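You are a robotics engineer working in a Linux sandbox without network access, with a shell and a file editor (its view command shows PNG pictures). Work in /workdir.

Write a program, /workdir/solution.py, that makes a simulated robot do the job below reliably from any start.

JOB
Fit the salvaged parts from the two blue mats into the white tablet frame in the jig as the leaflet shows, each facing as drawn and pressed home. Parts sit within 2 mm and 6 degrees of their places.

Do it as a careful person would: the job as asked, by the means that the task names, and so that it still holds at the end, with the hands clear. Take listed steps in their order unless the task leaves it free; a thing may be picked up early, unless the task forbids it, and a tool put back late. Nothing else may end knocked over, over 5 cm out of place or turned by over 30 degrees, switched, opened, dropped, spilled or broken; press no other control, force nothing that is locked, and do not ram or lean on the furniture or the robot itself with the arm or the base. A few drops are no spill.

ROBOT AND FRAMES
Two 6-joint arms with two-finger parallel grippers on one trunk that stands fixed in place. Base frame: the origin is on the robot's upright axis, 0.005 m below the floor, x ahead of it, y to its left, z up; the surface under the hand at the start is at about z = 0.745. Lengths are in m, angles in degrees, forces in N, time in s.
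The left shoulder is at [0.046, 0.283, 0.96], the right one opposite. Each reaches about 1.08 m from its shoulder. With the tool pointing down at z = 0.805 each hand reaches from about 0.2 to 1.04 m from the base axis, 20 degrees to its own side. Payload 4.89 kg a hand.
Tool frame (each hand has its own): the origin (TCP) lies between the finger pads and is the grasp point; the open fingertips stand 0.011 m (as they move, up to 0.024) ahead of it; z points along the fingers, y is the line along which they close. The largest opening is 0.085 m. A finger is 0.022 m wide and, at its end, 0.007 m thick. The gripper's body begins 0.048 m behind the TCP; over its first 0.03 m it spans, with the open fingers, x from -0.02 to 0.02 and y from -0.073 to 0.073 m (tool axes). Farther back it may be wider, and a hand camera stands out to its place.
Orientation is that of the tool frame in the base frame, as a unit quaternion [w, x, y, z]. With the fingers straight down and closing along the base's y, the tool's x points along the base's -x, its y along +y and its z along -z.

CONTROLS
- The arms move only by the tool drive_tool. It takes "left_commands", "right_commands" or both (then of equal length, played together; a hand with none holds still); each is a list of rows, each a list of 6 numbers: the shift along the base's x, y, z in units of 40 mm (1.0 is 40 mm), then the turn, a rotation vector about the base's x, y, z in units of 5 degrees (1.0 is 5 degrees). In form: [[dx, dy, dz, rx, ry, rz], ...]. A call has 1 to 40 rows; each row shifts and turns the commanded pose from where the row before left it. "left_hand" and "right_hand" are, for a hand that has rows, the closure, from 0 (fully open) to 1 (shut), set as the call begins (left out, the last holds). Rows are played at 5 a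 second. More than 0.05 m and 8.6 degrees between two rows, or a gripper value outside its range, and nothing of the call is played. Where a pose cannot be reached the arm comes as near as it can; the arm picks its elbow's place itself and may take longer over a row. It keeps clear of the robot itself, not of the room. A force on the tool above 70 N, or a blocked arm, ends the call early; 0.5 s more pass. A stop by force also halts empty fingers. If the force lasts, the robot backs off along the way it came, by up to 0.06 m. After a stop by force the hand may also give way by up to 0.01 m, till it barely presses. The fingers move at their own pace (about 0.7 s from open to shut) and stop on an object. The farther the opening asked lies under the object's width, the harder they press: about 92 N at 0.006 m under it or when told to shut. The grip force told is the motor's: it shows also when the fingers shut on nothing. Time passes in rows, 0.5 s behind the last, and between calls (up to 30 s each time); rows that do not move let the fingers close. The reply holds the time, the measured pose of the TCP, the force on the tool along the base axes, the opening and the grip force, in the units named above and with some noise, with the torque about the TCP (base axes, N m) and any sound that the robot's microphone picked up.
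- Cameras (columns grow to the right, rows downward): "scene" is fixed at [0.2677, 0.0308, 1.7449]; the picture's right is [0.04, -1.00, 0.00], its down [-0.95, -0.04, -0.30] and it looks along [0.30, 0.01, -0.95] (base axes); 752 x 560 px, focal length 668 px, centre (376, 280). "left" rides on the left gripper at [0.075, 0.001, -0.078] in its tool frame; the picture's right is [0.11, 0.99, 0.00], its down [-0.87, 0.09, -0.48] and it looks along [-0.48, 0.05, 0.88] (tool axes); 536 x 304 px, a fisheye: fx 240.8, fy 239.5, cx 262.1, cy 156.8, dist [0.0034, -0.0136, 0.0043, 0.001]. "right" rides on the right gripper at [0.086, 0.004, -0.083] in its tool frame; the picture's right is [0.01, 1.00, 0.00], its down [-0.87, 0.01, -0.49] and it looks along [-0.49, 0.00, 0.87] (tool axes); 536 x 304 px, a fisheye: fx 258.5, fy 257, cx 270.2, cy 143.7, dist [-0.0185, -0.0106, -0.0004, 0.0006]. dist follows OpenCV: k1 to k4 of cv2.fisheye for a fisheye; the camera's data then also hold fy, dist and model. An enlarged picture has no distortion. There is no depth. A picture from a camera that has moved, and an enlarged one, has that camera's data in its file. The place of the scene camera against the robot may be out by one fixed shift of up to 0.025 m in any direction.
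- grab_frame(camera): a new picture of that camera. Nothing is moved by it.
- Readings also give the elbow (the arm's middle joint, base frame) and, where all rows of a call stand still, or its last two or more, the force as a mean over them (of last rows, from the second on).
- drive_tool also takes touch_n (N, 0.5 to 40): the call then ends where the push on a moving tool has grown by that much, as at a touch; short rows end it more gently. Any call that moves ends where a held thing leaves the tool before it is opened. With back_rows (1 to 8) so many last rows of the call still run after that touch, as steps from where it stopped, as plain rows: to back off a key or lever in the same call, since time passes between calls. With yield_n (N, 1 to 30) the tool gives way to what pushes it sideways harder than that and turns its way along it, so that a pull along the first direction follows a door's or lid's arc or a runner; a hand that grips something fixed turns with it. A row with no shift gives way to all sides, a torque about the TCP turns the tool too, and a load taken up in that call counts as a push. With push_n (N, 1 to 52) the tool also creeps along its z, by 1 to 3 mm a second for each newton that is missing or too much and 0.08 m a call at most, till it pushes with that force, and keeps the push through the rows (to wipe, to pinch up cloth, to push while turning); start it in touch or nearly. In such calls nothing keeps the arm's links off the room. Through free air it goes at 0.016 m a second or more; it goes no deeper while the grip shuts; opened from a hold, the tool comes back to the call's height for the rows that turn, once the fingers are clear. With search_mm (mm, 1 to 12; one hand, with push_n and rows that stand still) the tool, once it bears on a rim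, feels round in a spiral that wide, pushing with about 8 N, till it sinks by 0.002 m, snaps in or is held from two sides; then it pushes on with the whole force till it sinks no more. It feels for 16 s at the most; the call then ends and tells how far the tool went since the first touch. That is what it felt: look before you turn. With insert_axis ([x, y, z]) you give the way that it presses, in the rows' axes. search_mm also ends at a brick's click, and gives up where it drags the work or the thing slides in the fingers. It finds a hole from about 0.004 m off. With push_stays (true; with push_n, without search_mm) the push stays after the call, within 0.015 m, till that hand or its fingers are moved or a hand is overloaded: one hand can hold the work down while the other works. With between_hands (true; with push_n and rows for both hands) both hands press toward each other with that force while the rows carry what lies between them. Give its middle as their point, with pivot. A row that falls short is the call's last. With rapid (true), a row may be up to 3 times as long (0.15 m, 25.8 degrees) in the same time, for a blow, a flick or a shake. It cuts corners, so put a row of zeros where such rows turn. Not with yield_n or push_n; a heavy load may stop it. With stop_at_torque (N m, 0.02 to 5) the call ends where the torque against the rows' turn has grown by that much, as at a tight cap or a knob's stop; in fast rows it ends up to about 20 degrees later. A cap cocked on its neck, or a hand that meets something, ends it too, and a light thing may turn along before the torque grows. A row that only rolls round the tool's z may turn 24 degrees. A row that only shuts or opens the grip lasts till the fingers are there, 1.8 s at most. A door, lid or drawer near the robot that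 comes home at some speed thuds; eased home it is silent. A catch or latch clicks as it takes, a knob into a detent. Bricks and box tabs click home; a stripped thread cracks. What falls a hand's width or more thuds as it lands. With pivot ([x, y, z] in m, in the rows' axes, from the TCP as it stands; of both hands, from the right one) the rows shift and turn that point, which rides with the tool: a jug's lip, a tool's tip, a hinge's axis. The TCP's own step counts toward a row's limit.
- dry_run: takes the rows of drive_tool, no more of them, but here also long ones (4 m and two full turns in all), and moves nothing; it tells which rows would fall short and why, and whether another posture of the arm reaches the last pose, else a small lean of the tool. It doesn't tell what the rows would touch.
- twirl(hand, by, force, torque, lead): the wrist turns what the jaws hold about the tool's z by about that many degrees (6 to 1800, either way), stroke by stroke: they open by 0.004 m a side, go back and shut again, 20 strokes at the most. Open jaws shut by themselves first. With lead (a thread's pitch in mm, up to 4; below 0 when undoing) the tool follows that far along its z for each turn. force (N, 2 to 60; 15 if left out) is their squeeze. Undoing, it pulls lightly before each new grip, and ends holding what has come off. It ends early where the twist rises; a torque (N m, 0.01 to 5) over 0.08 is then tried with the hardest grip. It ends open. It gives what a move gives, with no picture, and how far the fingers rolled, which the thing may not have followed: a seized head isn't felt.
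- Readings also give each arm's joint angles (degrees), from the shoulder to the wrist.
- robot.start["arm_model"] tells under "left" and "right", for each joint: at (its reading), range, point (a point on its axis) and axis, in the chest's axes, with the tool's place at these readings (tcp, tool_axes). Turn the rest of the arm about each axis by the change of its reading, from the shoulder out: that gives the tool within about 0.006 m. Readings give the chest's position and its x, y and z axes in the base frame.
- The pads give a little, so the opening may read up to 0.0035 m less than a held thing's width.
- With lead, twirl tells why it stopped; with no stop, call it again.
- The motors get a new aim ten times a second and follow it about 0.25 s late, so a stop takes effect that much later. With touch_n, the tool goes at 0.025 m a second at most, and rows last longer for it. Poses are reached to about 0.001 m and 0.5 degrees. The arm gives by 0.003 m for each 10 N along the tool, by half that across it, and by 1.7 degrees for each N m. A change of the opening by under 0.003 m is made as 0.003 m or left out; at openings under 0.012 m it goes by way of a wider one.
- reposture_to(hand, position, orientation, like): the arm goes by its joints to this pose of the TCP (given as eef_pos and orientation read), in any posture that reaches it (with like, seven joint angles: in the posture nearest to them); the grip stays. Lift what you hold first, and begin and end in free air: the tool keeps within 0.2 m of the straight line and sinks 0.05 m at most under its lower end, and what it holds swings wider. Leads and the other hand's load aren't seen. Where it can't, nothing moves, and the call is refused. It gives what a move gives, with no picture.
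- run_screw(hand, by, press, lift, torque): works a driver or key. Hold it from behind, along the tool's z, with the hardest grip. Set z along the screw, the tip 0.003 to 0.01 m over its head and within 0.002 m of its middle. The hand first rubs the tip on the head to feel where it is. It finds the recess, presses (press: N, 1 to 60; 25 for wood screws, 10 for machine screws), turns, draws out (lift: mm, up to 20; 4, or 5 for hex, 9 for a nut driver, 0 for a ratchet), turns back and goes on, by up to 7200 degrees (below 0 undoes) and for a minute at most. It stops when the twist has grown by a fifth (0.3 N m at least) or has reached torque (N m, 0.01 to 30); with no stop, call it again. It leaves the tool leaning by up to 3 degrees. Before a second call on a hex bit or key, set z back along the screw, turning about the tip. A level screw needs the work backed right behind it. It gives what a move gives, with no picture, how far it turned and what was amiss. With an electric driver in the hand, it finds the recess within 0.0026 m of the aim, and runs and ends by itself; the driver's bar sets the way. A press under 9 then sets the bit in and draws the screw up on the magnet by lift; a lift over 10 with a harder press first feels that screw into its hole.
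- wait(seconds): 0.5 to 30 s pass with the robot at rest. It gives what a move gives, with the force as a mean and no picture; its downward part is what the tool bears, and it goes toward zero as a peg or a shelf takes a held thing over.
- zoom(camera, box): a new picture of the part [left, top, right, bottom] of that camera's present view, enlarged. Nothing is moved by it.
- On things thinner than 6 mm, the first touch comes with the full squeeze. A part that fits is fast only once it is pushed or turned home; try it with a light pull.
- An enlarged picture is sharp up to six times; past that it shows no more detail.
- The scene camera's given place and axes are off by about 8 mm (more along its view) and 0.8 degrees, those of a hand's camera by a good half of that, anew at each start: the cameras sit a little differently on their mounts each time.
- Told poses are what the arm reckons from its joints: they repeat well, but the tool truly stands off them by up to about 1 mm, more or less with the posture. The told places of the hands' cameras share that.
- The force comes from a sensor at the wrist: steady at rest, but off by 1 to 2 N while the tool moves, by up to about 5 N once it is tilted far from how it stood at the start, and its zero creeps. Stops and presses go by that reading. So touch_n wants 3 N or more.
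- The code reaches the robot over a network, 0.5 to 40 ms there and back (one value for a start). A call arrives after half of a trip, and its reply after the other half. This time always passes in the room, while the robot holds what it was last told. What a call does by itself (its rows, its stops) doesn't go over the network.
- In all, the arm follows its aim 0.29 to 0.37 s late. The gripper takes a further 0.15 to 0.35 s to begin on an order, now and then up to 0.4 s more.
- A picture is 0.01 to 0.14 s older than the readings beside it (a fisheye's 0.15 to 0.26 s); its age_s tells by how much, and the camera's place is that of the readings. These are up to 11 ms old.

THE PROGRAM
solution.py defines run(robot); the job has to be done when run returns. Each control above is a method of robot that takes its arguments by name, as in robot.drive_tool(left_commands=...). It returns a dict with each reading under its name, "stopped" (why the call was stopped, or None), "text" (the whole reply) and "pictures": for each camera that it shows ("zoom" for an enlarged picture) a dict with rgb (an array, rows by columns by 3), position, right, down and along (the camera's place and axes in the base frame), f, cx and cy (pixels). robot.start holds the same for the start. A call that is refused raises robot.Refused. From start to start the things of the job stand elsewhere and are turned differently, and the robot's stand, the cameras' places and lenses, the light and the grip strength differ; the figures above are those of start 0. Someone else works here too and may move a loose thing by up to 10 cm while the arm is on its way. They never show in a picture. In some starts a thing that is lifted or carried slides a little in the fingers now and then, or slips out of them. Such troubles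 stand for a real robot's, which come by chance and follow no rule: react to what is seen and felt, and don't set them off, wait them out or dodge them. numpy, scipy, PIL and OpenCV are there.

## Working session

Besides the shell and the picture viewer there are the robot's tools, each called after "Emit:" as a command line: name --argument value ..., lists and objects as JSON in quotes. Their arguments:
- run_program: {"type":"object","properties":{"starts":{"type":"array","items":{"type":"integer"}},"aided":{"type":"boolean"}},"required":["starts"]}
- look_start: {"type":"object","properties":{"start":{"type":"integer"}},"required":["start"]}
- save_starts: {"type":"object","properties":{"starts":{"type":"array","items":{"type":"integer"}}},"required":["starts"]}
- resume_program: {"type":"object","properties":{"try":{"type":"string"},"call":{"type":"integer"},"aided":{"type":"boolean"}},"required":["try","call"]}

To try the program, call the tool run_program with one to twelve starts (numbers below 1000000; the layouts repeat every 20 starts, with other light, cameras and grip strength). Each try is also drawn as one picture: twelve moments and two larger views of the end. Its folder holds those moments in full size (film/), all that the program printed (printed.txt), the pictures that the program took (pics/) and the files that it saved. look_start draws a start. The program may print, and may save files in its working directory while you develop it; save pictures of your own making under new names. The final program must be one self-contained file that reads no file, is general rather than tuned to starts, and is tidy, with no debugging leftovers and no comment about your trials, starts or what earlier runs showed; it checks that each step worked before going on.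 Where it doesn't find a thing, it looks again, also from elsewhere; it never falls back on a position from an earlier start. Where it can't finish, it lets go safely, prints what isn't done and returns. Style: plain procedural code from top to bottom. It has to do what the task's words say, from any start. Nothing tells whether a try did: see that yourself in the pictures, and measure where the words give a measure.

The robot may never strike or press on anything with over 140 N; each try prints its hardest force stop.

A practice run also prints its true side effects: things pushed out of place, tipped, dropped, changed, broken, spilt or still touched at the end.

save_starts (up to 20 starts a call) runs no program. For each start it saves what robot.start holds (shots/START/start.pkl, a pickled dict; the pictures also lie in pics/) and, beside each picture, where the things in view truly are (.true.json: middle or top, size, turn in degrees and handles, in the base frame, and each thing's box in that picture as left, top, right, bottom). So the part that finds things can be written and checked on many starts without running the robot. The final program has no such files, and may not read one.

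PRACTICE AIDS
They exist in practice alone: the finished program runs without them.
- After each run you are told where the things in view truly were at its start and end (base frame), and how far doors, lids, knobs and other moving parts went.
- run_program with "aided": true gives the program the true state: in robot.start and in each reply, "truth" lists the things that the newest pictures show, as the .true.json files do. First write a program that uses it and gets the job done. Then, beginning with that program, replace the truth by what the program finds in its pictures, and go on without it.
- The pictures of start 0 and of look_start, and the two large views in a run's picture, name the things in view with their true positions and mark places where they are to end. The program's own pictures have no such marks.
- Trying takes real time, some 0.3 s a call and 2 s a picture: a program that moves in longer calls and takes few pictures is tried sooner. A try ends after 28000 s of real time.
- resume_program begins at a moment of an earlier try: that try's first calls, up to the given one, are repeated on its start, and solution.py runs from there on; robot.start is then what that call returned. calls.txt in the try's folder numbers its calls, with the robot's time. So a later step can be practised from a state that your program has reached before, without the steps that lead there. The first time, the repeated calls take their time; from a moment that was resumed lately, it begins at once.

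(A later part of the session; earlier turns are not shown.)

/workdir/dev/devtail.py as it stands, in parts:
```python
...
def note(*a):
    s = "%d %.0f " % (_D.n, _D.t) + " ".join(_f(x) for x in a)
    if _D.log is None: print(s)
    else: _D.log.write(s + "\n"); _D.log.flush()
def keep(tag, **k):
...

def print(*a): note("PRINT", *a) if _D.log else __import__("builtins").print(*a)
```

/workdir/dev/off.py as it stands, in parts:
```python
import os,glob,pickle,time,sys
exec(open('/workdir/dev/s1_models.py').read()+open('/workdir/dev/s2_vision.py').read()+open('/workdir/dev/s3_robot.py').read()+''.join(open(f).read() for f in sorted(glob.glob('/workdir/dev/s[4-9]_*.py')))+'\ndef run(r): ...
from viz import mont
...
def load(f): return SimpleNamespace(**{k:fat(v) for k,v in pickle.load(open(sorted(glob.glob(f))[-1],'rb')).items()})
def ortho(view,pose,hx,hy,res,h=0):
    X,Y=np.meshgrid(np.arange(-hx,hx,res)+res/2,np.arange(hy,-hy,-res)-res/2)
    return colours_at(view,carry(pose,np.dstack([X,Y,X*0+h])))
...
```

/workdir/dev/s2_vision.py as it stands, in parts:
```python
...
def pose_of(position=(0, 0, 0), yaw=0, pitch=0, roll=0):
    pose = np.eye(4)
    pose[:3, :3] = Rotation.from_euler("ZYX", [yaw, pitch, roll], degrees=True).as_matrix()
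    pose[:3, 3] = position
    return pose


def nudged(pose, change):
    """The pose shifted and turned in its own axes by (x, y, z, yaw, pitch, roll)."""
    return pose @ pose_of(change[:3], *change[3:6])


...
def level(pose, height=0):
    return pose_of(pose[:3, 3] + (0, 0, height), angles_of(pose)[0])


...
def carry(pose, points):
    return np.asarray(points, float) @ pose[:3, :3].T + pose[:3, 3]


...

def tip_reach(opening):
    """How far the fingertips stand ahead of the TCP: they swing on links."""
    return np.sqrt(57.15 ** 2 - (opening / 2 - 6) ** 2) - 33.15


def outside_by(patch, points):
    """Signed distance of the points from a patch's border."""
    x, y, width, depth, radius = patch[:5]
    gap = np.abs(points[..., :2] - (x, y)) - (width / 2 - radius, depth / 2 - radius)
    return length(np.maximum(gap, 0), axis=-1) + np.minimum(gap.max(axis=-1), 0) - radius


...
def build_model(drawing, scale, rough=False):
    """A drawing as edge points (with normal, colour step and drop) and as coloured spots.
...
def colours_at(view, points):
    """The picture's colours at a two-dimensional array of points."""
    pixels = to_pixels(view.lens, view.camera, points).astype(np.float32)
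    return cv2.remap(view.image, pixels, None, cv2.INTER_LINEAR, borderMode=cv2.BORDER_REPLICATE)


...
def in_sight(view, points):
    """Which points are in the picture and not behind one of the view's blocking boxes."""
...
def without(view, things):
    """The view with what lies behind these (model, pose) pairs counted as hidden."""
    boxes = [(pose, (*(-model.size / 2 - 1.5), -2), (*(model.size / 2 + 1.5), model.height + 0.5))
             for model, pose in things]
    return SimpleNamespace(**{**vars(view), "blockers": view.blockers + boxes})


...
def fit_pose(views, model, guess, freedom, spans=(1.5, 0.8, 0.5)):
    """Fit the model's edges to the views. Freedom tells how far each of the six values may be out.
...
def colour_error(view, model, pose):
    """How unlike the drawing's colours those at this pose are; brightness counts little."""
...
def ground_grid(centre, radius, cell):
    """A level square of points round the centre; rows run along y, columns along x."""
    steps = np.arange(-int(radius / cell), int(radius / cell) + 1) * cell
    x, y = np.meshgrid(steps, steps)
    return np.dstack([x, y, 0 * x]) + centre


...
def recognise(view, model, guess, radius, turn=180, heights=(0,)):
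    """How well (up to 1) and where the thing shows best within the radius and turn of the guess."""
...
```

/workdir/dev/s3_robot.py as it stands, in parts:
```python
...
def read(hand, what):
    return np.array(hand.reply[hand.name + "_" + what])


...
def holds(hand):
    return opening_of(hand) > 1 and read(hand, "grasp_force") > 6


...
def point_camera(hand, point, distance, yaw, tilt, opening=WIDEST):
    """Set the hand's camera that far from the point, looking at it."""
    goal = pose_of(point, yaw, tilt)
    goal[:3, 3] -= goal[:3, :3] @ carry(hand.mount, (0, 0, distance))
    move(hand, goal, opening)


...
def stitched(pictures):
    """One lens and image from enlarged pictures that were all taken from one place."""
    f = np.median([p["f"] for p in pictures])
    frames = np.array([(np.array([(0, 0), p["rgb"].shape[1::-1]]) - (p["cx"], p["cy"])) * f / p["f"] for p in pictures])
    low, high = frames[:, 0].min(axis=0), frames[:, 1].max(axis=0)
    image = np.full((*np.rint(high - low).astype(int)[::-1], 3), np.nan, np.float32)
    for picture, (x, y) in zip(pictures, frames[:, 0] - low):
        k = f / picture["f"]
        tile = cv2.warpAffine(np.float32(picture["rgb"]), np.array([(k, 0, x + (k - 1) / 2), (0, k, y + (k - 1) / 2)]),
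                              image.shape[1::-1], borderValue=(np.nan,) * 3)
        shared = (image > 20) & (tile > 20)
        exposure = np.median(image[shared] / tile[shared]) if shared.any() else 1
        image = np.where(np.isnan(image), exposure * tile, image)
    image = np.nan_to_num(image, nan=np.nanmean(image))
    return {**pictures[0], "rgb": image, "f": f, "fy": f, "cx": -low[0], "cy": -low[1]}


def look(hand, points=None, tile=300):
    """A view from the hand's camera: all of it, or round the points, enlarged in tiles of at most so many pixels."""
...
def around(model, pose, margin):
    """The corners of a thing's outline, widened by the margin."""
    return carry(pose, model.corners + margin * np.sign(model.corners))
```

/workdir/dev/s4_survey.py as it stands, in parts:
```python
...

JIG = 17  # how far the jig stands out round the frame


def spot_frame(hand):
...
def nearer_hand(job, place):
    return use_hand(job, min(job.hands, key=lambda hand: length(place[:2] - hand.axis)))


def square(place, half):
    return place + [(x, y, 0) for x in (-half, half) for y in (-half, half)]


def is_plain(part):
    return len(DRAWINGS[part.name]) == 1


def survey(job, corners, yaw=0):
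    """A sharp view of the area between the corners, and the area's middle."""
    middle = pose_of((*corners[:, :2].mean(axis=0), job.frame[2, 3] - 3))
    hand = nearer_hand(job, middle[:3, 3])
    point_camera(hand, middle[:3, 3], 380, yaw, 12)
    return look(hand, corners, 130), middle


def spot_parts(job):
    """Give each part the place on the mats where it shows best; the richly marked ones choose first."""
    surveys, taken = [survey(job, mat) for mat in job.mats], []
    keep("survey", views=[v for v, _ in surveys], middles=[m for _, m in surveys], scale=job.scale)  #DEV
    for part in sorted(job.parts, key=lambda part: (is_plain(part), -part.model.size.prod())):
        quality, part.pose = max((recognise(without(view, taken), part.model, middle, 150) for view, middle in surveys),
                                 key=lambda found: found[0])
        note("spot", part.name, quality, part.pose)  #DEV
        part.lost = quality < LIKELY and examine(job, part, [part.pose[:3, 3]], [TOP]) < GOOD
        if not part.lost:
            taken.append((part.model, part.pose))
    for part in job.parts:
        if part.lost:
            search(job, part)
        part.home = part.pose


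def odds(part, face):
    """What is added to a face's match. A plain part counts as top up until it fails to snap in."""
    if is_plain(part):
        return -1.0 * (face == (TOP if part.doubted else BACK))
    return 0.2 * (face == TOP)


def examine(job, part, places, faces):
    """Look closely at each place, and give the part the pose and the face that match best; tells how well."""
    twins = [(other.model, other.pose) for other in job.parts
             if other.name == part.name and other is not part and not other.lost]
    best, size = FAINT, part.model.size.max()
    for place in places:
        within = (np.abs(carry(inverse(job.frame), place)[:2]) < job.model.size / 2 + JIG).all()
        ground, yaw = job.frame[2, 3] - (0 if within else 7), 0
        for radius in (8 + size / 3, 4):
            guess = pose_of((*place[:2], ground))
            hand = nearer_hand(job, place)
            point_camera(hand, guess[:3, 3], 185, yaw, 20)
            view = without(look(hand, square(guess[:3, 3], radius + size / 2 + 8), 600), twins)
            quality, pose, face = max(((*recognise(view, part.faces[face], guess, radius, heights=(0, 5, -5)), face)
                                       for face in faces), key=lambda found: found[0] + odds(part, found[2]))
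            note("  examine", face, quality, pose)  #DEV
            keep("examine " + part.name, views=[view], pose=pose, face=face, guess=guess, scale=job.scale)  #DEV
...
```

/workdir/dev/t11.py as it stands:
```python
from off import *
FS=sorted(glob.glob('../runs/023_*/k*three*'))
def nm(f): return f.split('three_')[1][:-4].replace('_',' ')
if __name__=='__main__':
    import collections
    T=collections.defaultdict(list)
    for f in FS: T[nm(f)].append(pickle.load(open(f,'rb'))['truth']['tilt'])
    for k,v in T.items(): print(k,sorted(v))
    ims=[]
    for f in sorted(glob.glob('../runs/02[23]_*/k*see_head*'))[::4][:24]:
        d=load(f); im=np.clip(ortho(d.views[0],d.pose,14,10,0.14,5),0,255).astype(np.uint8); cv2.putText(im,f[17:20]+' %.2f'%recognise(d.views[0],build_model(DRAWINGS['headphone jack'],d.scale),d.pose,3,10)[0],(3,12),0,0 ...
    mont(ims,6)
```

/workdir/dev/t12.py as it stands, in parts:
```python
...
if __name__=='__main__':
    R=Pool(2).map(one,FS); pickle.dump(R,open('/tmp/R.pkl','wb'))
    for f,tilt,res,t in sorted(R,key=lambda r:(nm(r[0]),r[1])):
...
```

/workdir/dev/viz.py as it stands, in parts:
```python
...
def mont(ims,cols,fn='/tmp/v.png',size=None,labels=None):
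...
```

View /tmp/v.png

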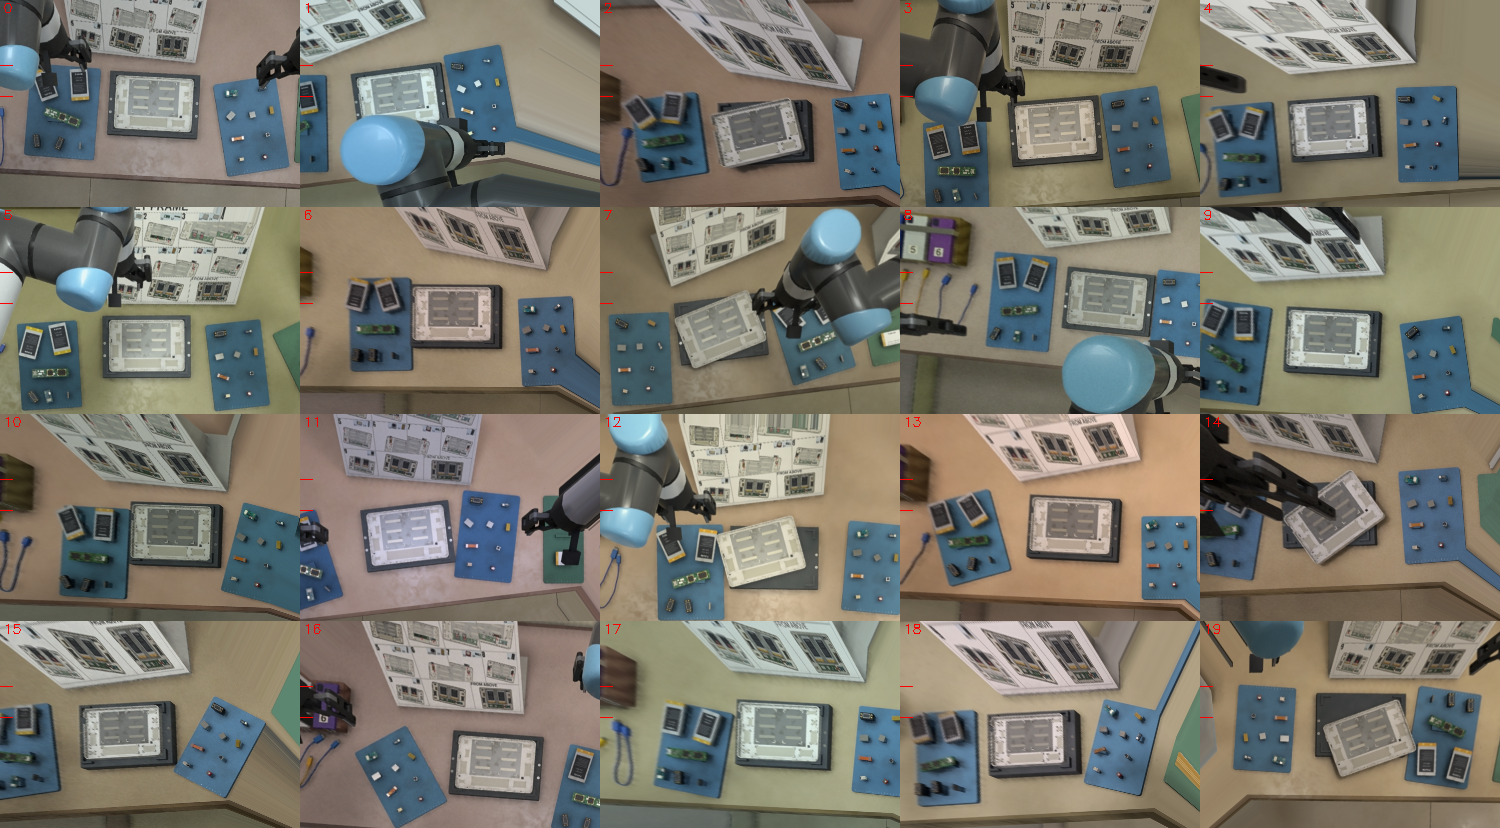

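```bash
cd /workdir/dev; python3 - <<'E'
p='s2_vision.py'; s=open(p).read()
s=s.replace('''def tip_reach(opening):''','''def best_of(matches):
    """Of tuples that begin with a score, the one that scores highest."""
    return max(matches, key=lambda match: match[0])


def tip_reach(opening):''')
s+='''

def settle(views, model, sighting):
    """How well and where the thing fits all the views; its height and tilt are sought along the first line of sight."""
    ray, wide, matches = (sighting - views[0].camera)[:3, 3], 1.5 + model.size.max() / 25, []
    for height in range(-8, 17, 4):
        pose, share = fit_pose(views, model, pose_of(ray * height / ray[2]) @ sighting, (3, 3, 6, 5, 15, 15),
                               (wide, wide, wide / 2, 1, 0.5))
        matches.append((share - 0.5 * np.median([colour_error(view, model, pose) for view in views]), pose))
    quality, pose = best_of(matches)
    if np.ptp(carry(pose, model.corners)[:, 2]) < 2.8:
        pose = level(nudged(pose, (0, 0, model.height)), -model.height)
    return quality, pose


def dimple_contrast(view, model, pose):
    """How strongly small spots stand out from the grain on the thing's upper face."""
    grid = ground_grid((0, 0, model.height), 0.37 * model.size.min(), 0.15)
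    image = np.log(colours_at(view, carry(pose, grid)).mean(axis=2) + 25)
    spots = np.abs(cv2.GaussianBlur(image, (0, 0), 2) - cv2.GaussianBlur(image, (0, 0), 4))[6:-6, 6:-6]
    return spots.max() / (np.median(spots) + 0.001)
'''
open(p,'w').write(s)
E
cat > t14.py <<'E'
from t11 import *
for f,tilt,res,t in pickle.load(open('/tmp/R.pkl','rb')):
    if 'can' not in f: continue
    d=load(f); m=build_model(DRAWINGS[nm(f)],d.scale); p=res[0][2]
    print(tilt,np.sort([dimple_contrast(v,m,p) for v in d.views]).round(0),end='; ')
print()
R=[]
for f in sorted(glob.glob('../runs/022_*/k*see*can.pkl')):
    d=load(f); name=f.split('see_')[1][:-4].replace('_',' '); m=build_model(DRAWINGS[name],d.scale)
    if d.face==SIDE: continue
    p,sh=fit_pose(d.views,m,d.pose,(1,1,1,1,1,1))
    if sh<0.7: continue
    R.append((dimple_contrast(d.views[0],m,p),np.clip(ortho(d.views[0],p,9,9,0.22,m.height),0,255).astype(np.uint8)))
R.sort(key=lambda r:r[0]); ims=[]
for v,im in R[:64]: cv2.putText(im,'%.1f'%v,(3,12),0,0.4,(255,0,0)); ims.append(im)
print(len(R)); mont(ims,16)
E
python3 t14.py
```

```text
Traceback (most recent call last):
  File "/workdir/dev/t14.py", line 5, in <module>
    print(tilt,np.sort([dimple_contrast(v,m,p) for v in d.views]).round(0),end='; ')
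    ~~~~~^^^^^^^^^^^^^^^^^^^^^^^^^^^^^^^^^^^^^^^^^^^^^^^^^^^^^^^^^^^^^^^^^^^^^^^^^^^
TypeError: print() got an unexpected keyword argument 'end'
```

View /tmp/v.png

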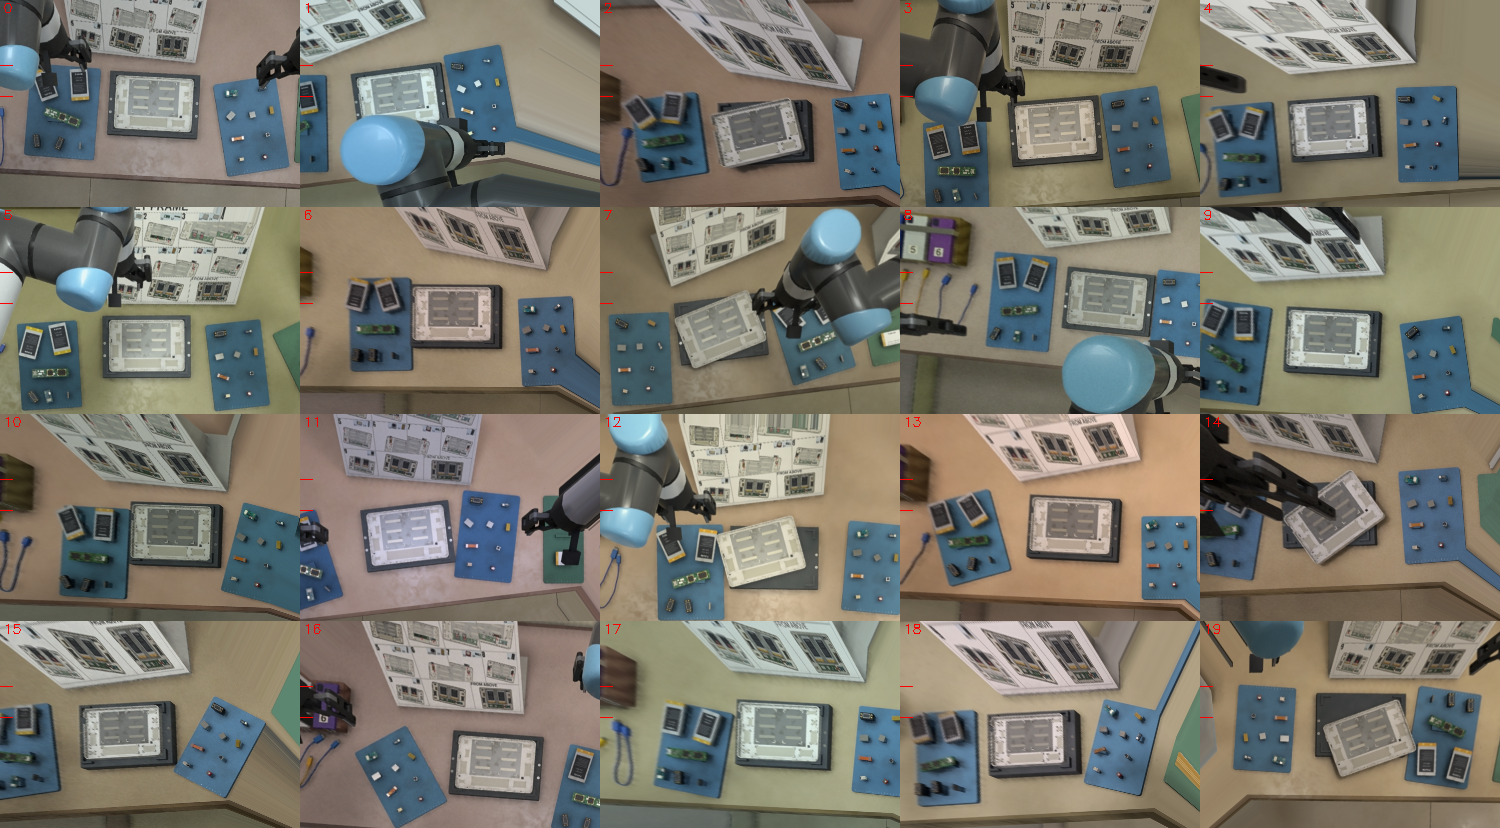

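```bash
cd /workdir/dev; sed -i 's/^def print(\*a): note("PRINT", \*a) if _D.log else __import__("builtins").print(\*a)/def print(*a, **k): note("PRINT", *a) if _D.log else __import__("builtins").print(*a, **k)/' devtail.py; python3 t14.py
```

```text
0 [19. 20. 22.]; 5 [ 9.  9. 30.]; 8 [21. 23. 25.]; 11 [19. 23. 34.]; 29 [10. 13. 15.]; 6 [14. 21. 31.]; 171 [3. 3. 3.]; 7 [18. 25. 31.]; 39 [11. 17. 22.]; 180 [3. 3. 4.]; 180 [2. 2. 2.]; 0 [16. 20. 24.]; 5 [23. 29. 35.]; 0 [14. 16. 22.]; 0 [ 2.  9. 21.]; 0 [12. 19. 20.]; 0 [13. 23. 30.]; 
94
```

View /tmp/v.png

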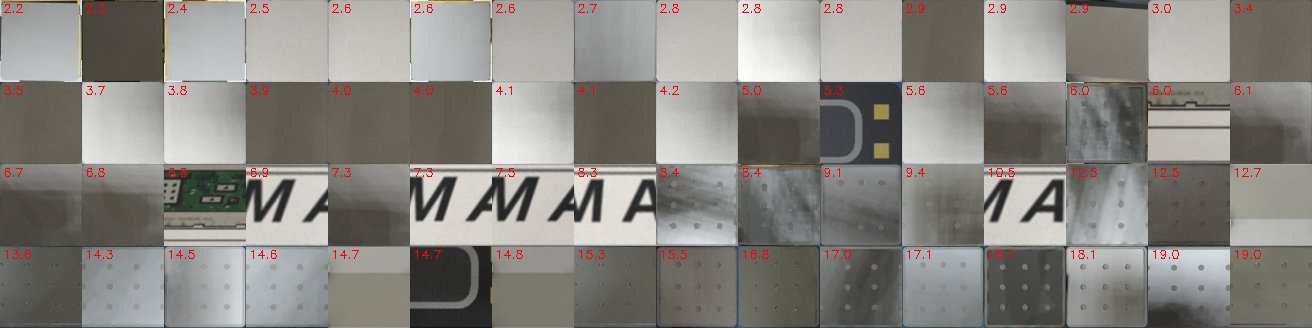

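```bash
cd /workdir/dev; python3 - <<'E'
p='s2_vision.py'; s=open(p).read()
i=s.index('    image = np.log(colours_at(view, carry(pose, grid)).mean(axis=2) + 25)\n    spots')
s=s[:i]+'''    image = cv2.GaussianBlur(np.log(colours_at(view, carry(pose, grid)).mean(axis=2) + 25), (0, 0), 2.5)
    xx, yy, xy = (cv2.Sobel(image, -1, *order)[6:-6, 6:-6] for order in ((2, 0), (0, 2), (1, 1)))
    roundness = np.abs(xx + yy) - np.hypot(xx - yy, 2 * xy)
    return roundness.max() / (np.median(np.abs(xx + yy)) + 0.001)
'''
open(p,'w').write(s)
E
python3 t14.py
```

```text
0 [20. 23. 29.]; 5 [ 9.  9. 33.]; 8 [22. 23. 31.]; 11 [16. 18. 41.]; 29 [ 9. 10. 13.]; 6 [14. 23. 37.]; 171 [2. 2. 3.]; 7 [16. 27. 38.]; 39 [10. 15. 17.]; 180 [2. 2. 3.]; 180 [1. 2. 2.]; 0 [16. 27. 35.]; 5 [22. 34. 36.]; 0 [15. 19. 27.]; 0 [ 2.  7. 24.]; 0 [ 9. 25. 26.]; 0 [11. 25. 36.]; 
94
```

View /tmp/v.png

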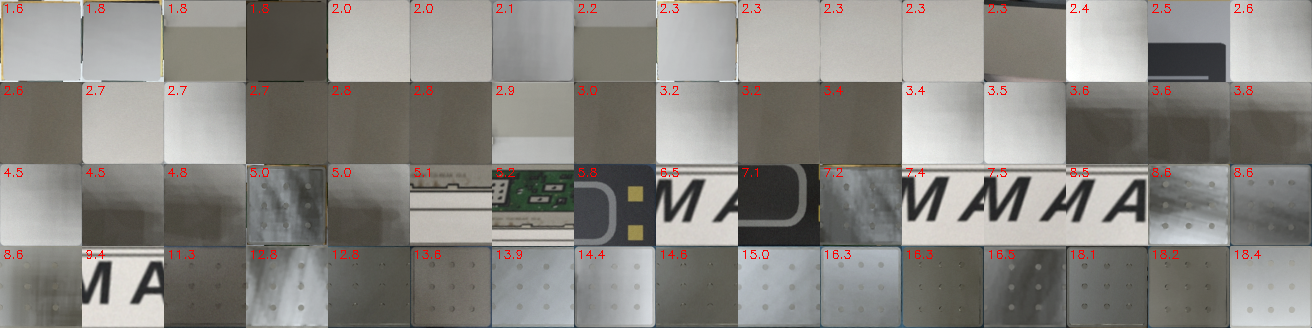

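```bash
cd /workdir/dev; python3 - <<'E'
p='s3_robot.py'; s=open(p).read()
s=s.replace('''    image = np.nan_to_num(image, nan=np.nanmean(image))
    return {**pictures[0], "rgb": image,''','''    return {**pictures[0], "rgb": np.nan_to_num(image),''')
s=s.replace('read(hand, "grasp_force") > 6','read(hand, "grasp_force") > 4')
open(p,'w').write(s)

p='s4_survey.py'; s=open(p).read()
s=s.replace('''JIG = 17  # how far the jig stands out round the frame
''','''JIG = 17  # how far the jig stands out round the frame
LEAFLET = 125  # the leaflet stands farther than this behind the frame's middle, leaning back
''')
s=s[:s.index('def spot_parts(job):')]+'''def spot_parts(job):
    """Give each part the place on the mats where it shows best; the richly marked ones choose first."""
    surveys, found = [survey(job, mat) for mat in job.mats], []
    keep("survey", views=[v for v, _ in surveys], middles=[m for _, m in surveys], scale=job.scale)  #DEV
    for part in sorted(job.parts, key=lambda part: (is_plain(part), -part.model.size.prod())):
        quality, part.pose = best_of(recognise(without(view, other_parts(job, part)), part.model, middle, 150)
                                     for view, middle in surveys)
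        note("spot", part.name, quality, part.pose)  #DEV
        if quality > FAINT and (quality < LIKELY or not found):
            quality, part.pose, _ = examine(job, part, part.pose[:3, 3], [TOP])
        elif found:
            part.pose = level(part.pose, (found[0].pose - part.pose)[2, 3])
        part.home, part.lost = part.pose, quality < LIKELY
        if not part.lost:
            found.append(part)
    for part in job.parts:
        if part.lost:
            adopt(part, search(job, part))
            part.home = part.pose


def odds(part, face, views, pose):
    """What is added to a face's match. A can's top is dimpled; the key counts as top up till it fails to snap in."""
    if not is_plain(part) or face == SIDE:
        return 0.2 * (face == TOP)
    top_up = not part.doubted
    if part.name.endswith("can"):
        top_up = np.mean([dimple_contrast(view, part.faces[face], pose) for view in views]) > 6
    return 0 if top_up == (face == TOP) else -1


def examine(job, part, place, faces, margin=8):
    """Look at the place from above and from two sides: how well the part shows there, its pose and its upper face."""
    within = (np.abs(carry(inverse(job.frame), place)[:2]) < job.model.size / 2 + JIG).all()
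    place, size = np.r_[place[:2], job.frame[2, 3] - (0 if within else 7)], part.model.size.max()
    hand, radius, views = nearer_hand(job, place), margin + size / 3, []
    for yaw, tilt in ((0, 20), (55, 0), (-55, 0)):
        point_camera(hand, place, 185, yaw, tilt)
        views.append(without(look(hand, square(place, radius + size / 2 + 8), 600), other_parts(job, part)))
        if len(views) == 1:
            sightings = [recognise(views[0], part.faces[face], pose_of(place), radius, heights=(0, 5, -5))
                         for face in faces]
            if best_of(sightings)[0] < FAINT:
                note("  examine", "-", best_of(sightings)[0], place)  #DEV
                return 0.0, pose_of(place), TOP
    keep("examine " + part.name, views=views, place=place, radius=radius, scale=job.scale, frame=job.frame, all=_D.truth)  #DEV
    matches = []
    for face, (from_above, sighting) in zip(faces, sightings):
        quality, pose = settle(views, part.faces[face], sighting)
        note("  examine", face, quality, from_above, odds(part, face, views, pose), pose)  #DEV
        matches.append((quality + odds(part, face, views, pose), max(quality, (quality + from_above) / 2), pose, face))
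    return best_of(matches)[1:]


def adopt(part, match):
    _, part.pose, part.face = match
    part.model, part.lost = part.faces[part.face], False


def by_leaflet(job, part, place):
    return place[0] > max(job.frame[0, 3] + LEAFLET, part.home[0, 3] + 10)


def search(job, part):
    """Seek a missing part on and round the mats and the frame, nearest to its last place first."""
    places = [(mat.mean(axis=0) + corner) / 2 for mat in job.mats for corner in mat] + [job.frame[:3, 3]]
    places.sort(key=lambda place: length(place - part.pose[:3, 3]))
    rounds = [(0, TOP), (45, TOP)] + [(0, BACK), (0, SIDE)] * (len(part.faces) > 1)
    for (yaw, face), place in itertools.product(rounds, [part.pose[:3, 3], *places]):
        view, middle = survey(job, square(place, 150), yaw)
        quality, pose = recognise(without(view, other_parts(job, part)), part.faces[face], middle, 150, heights=(-8, 2))
        note("search", part.name, place, quality, pose)  #DEV
        keep("search " + part.name, views=[view], middle=middle, pose=pose, scale=job.scale)  #DEV
        if quality > (GOOD if face != TOP or by_leaflet(job, part, pose[:3, 3]) else FAINT):
            match = examine(job, part, pose[:3, 3], range(len(part.faces)))
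            if match[0] > (GOOD if match[2] == TOP else SURE):
                return match
    raise LookupError("the %s is not to be seen" % part.name)


def overview(job, part):
    """A view of the part's first place, the frame and what lies round them."""
    corners = np.vstack([square(part.home[:3, 3], 130), around(job.model, job.frame, 40)])
    middle = (corners.min(axis=0) + corners.max(axis=0)) / 2
    hand = nearer_hand(job, part.home[:3, 3])
    point_camera(hand, middle + (70, 0, 0), 450, 0, 12)
    return look(hand, corners, 220)


def changed_places(job, part, before):
    """The places, apart from the part's first one, where a new overview differs most from the earlier one."""
    after, size = overview(job, part), part.faces[TOP].size
    keep("change " + part.name, views=[before, after], frame=job.frame, home=part.home, scale=job.scale)  #DEV
    grid = ground_grid((part.home + job.frame)[:3, 3] / 2, 380, 1)
    old, new = colours_at(before, grid), colours_at(after, grid)
    seen = in_sight(before, grid) & in_sight(after, grid) & old.any(axis=2) & new.any(axis=2)
    seen &= outside_by((0, 0, *size, 0), carry(inverse(part.home), grid)) > 0
    seen = cv2.erode(np.uint8(seen), np.ones((11, 11))) > 0
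    old, new = (cv2.GaussianBlur(np.log(image + 25), (0, 0), 0.7) for image in (old, new))
    new -= np.median((new - old)[seen], axis=0)
    change = length(new - np.clip(new, cv2.erode(old, None), cv2.dilate(old, None)), axis=2)
    change = cv2.GaussianBlur(np.tanh(np.maximum(change / 0.15 - 0.3, 0)) * seen, (0, 0), size.mean() / 4)
    peaks = (change == cv2.dilate(change, np.ones((21, 21)))) & (change > 0.2)
    for value, place in sorted(zip(change[peaks], grid[peaks]), key=lambda p: -p[0])[:4]: note("  change", value, place)  #DEV
    return [place for place in grid[peaks][np.argsort(-change[peaks])] if not by_leaflet(job, part, place)][:3]


def find_again(job, part, before):
    """Find where and how the part lies now: where it was left, where something has changed, or anywhere."""
    faces = range(len(part.faces))
    match = (0,) if part.lost else examine(job, part, part.pose[:3, 3], faces, 14)
    if match[0] < SURE:
        for place, margin in [(place, 8) for place in changed_places(job, part, before)] + [(part.home[:3, 3], 35)]:
            match = best_of([match, examine(job, part, place, faces, margin)])
            if match[0] > GOOD:
                break
    adopt(part, match if match[0] > (LIKELY if match[2] == TOP else GOOD) else search(job, part))
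'''
s=s.replace('''def is_plain(part):
    return len(DRAWINGS[part.name]) == 1
''','''def is_plain(part):
    return len(DRAWINGS[part.name]) == 1


def seat_of(job, part):
    return job.frame @ part.seat


def other_parts(job, part):
    """The models and poses of the other parts, as far as they are known."""
    return [(other.model, seat_of(job, other) if other.done else other.pose)
            for other in job.parts if other is not part and not other.lost]
''')
open(p,'w').write(s)
E
```

```text
(no output)
```

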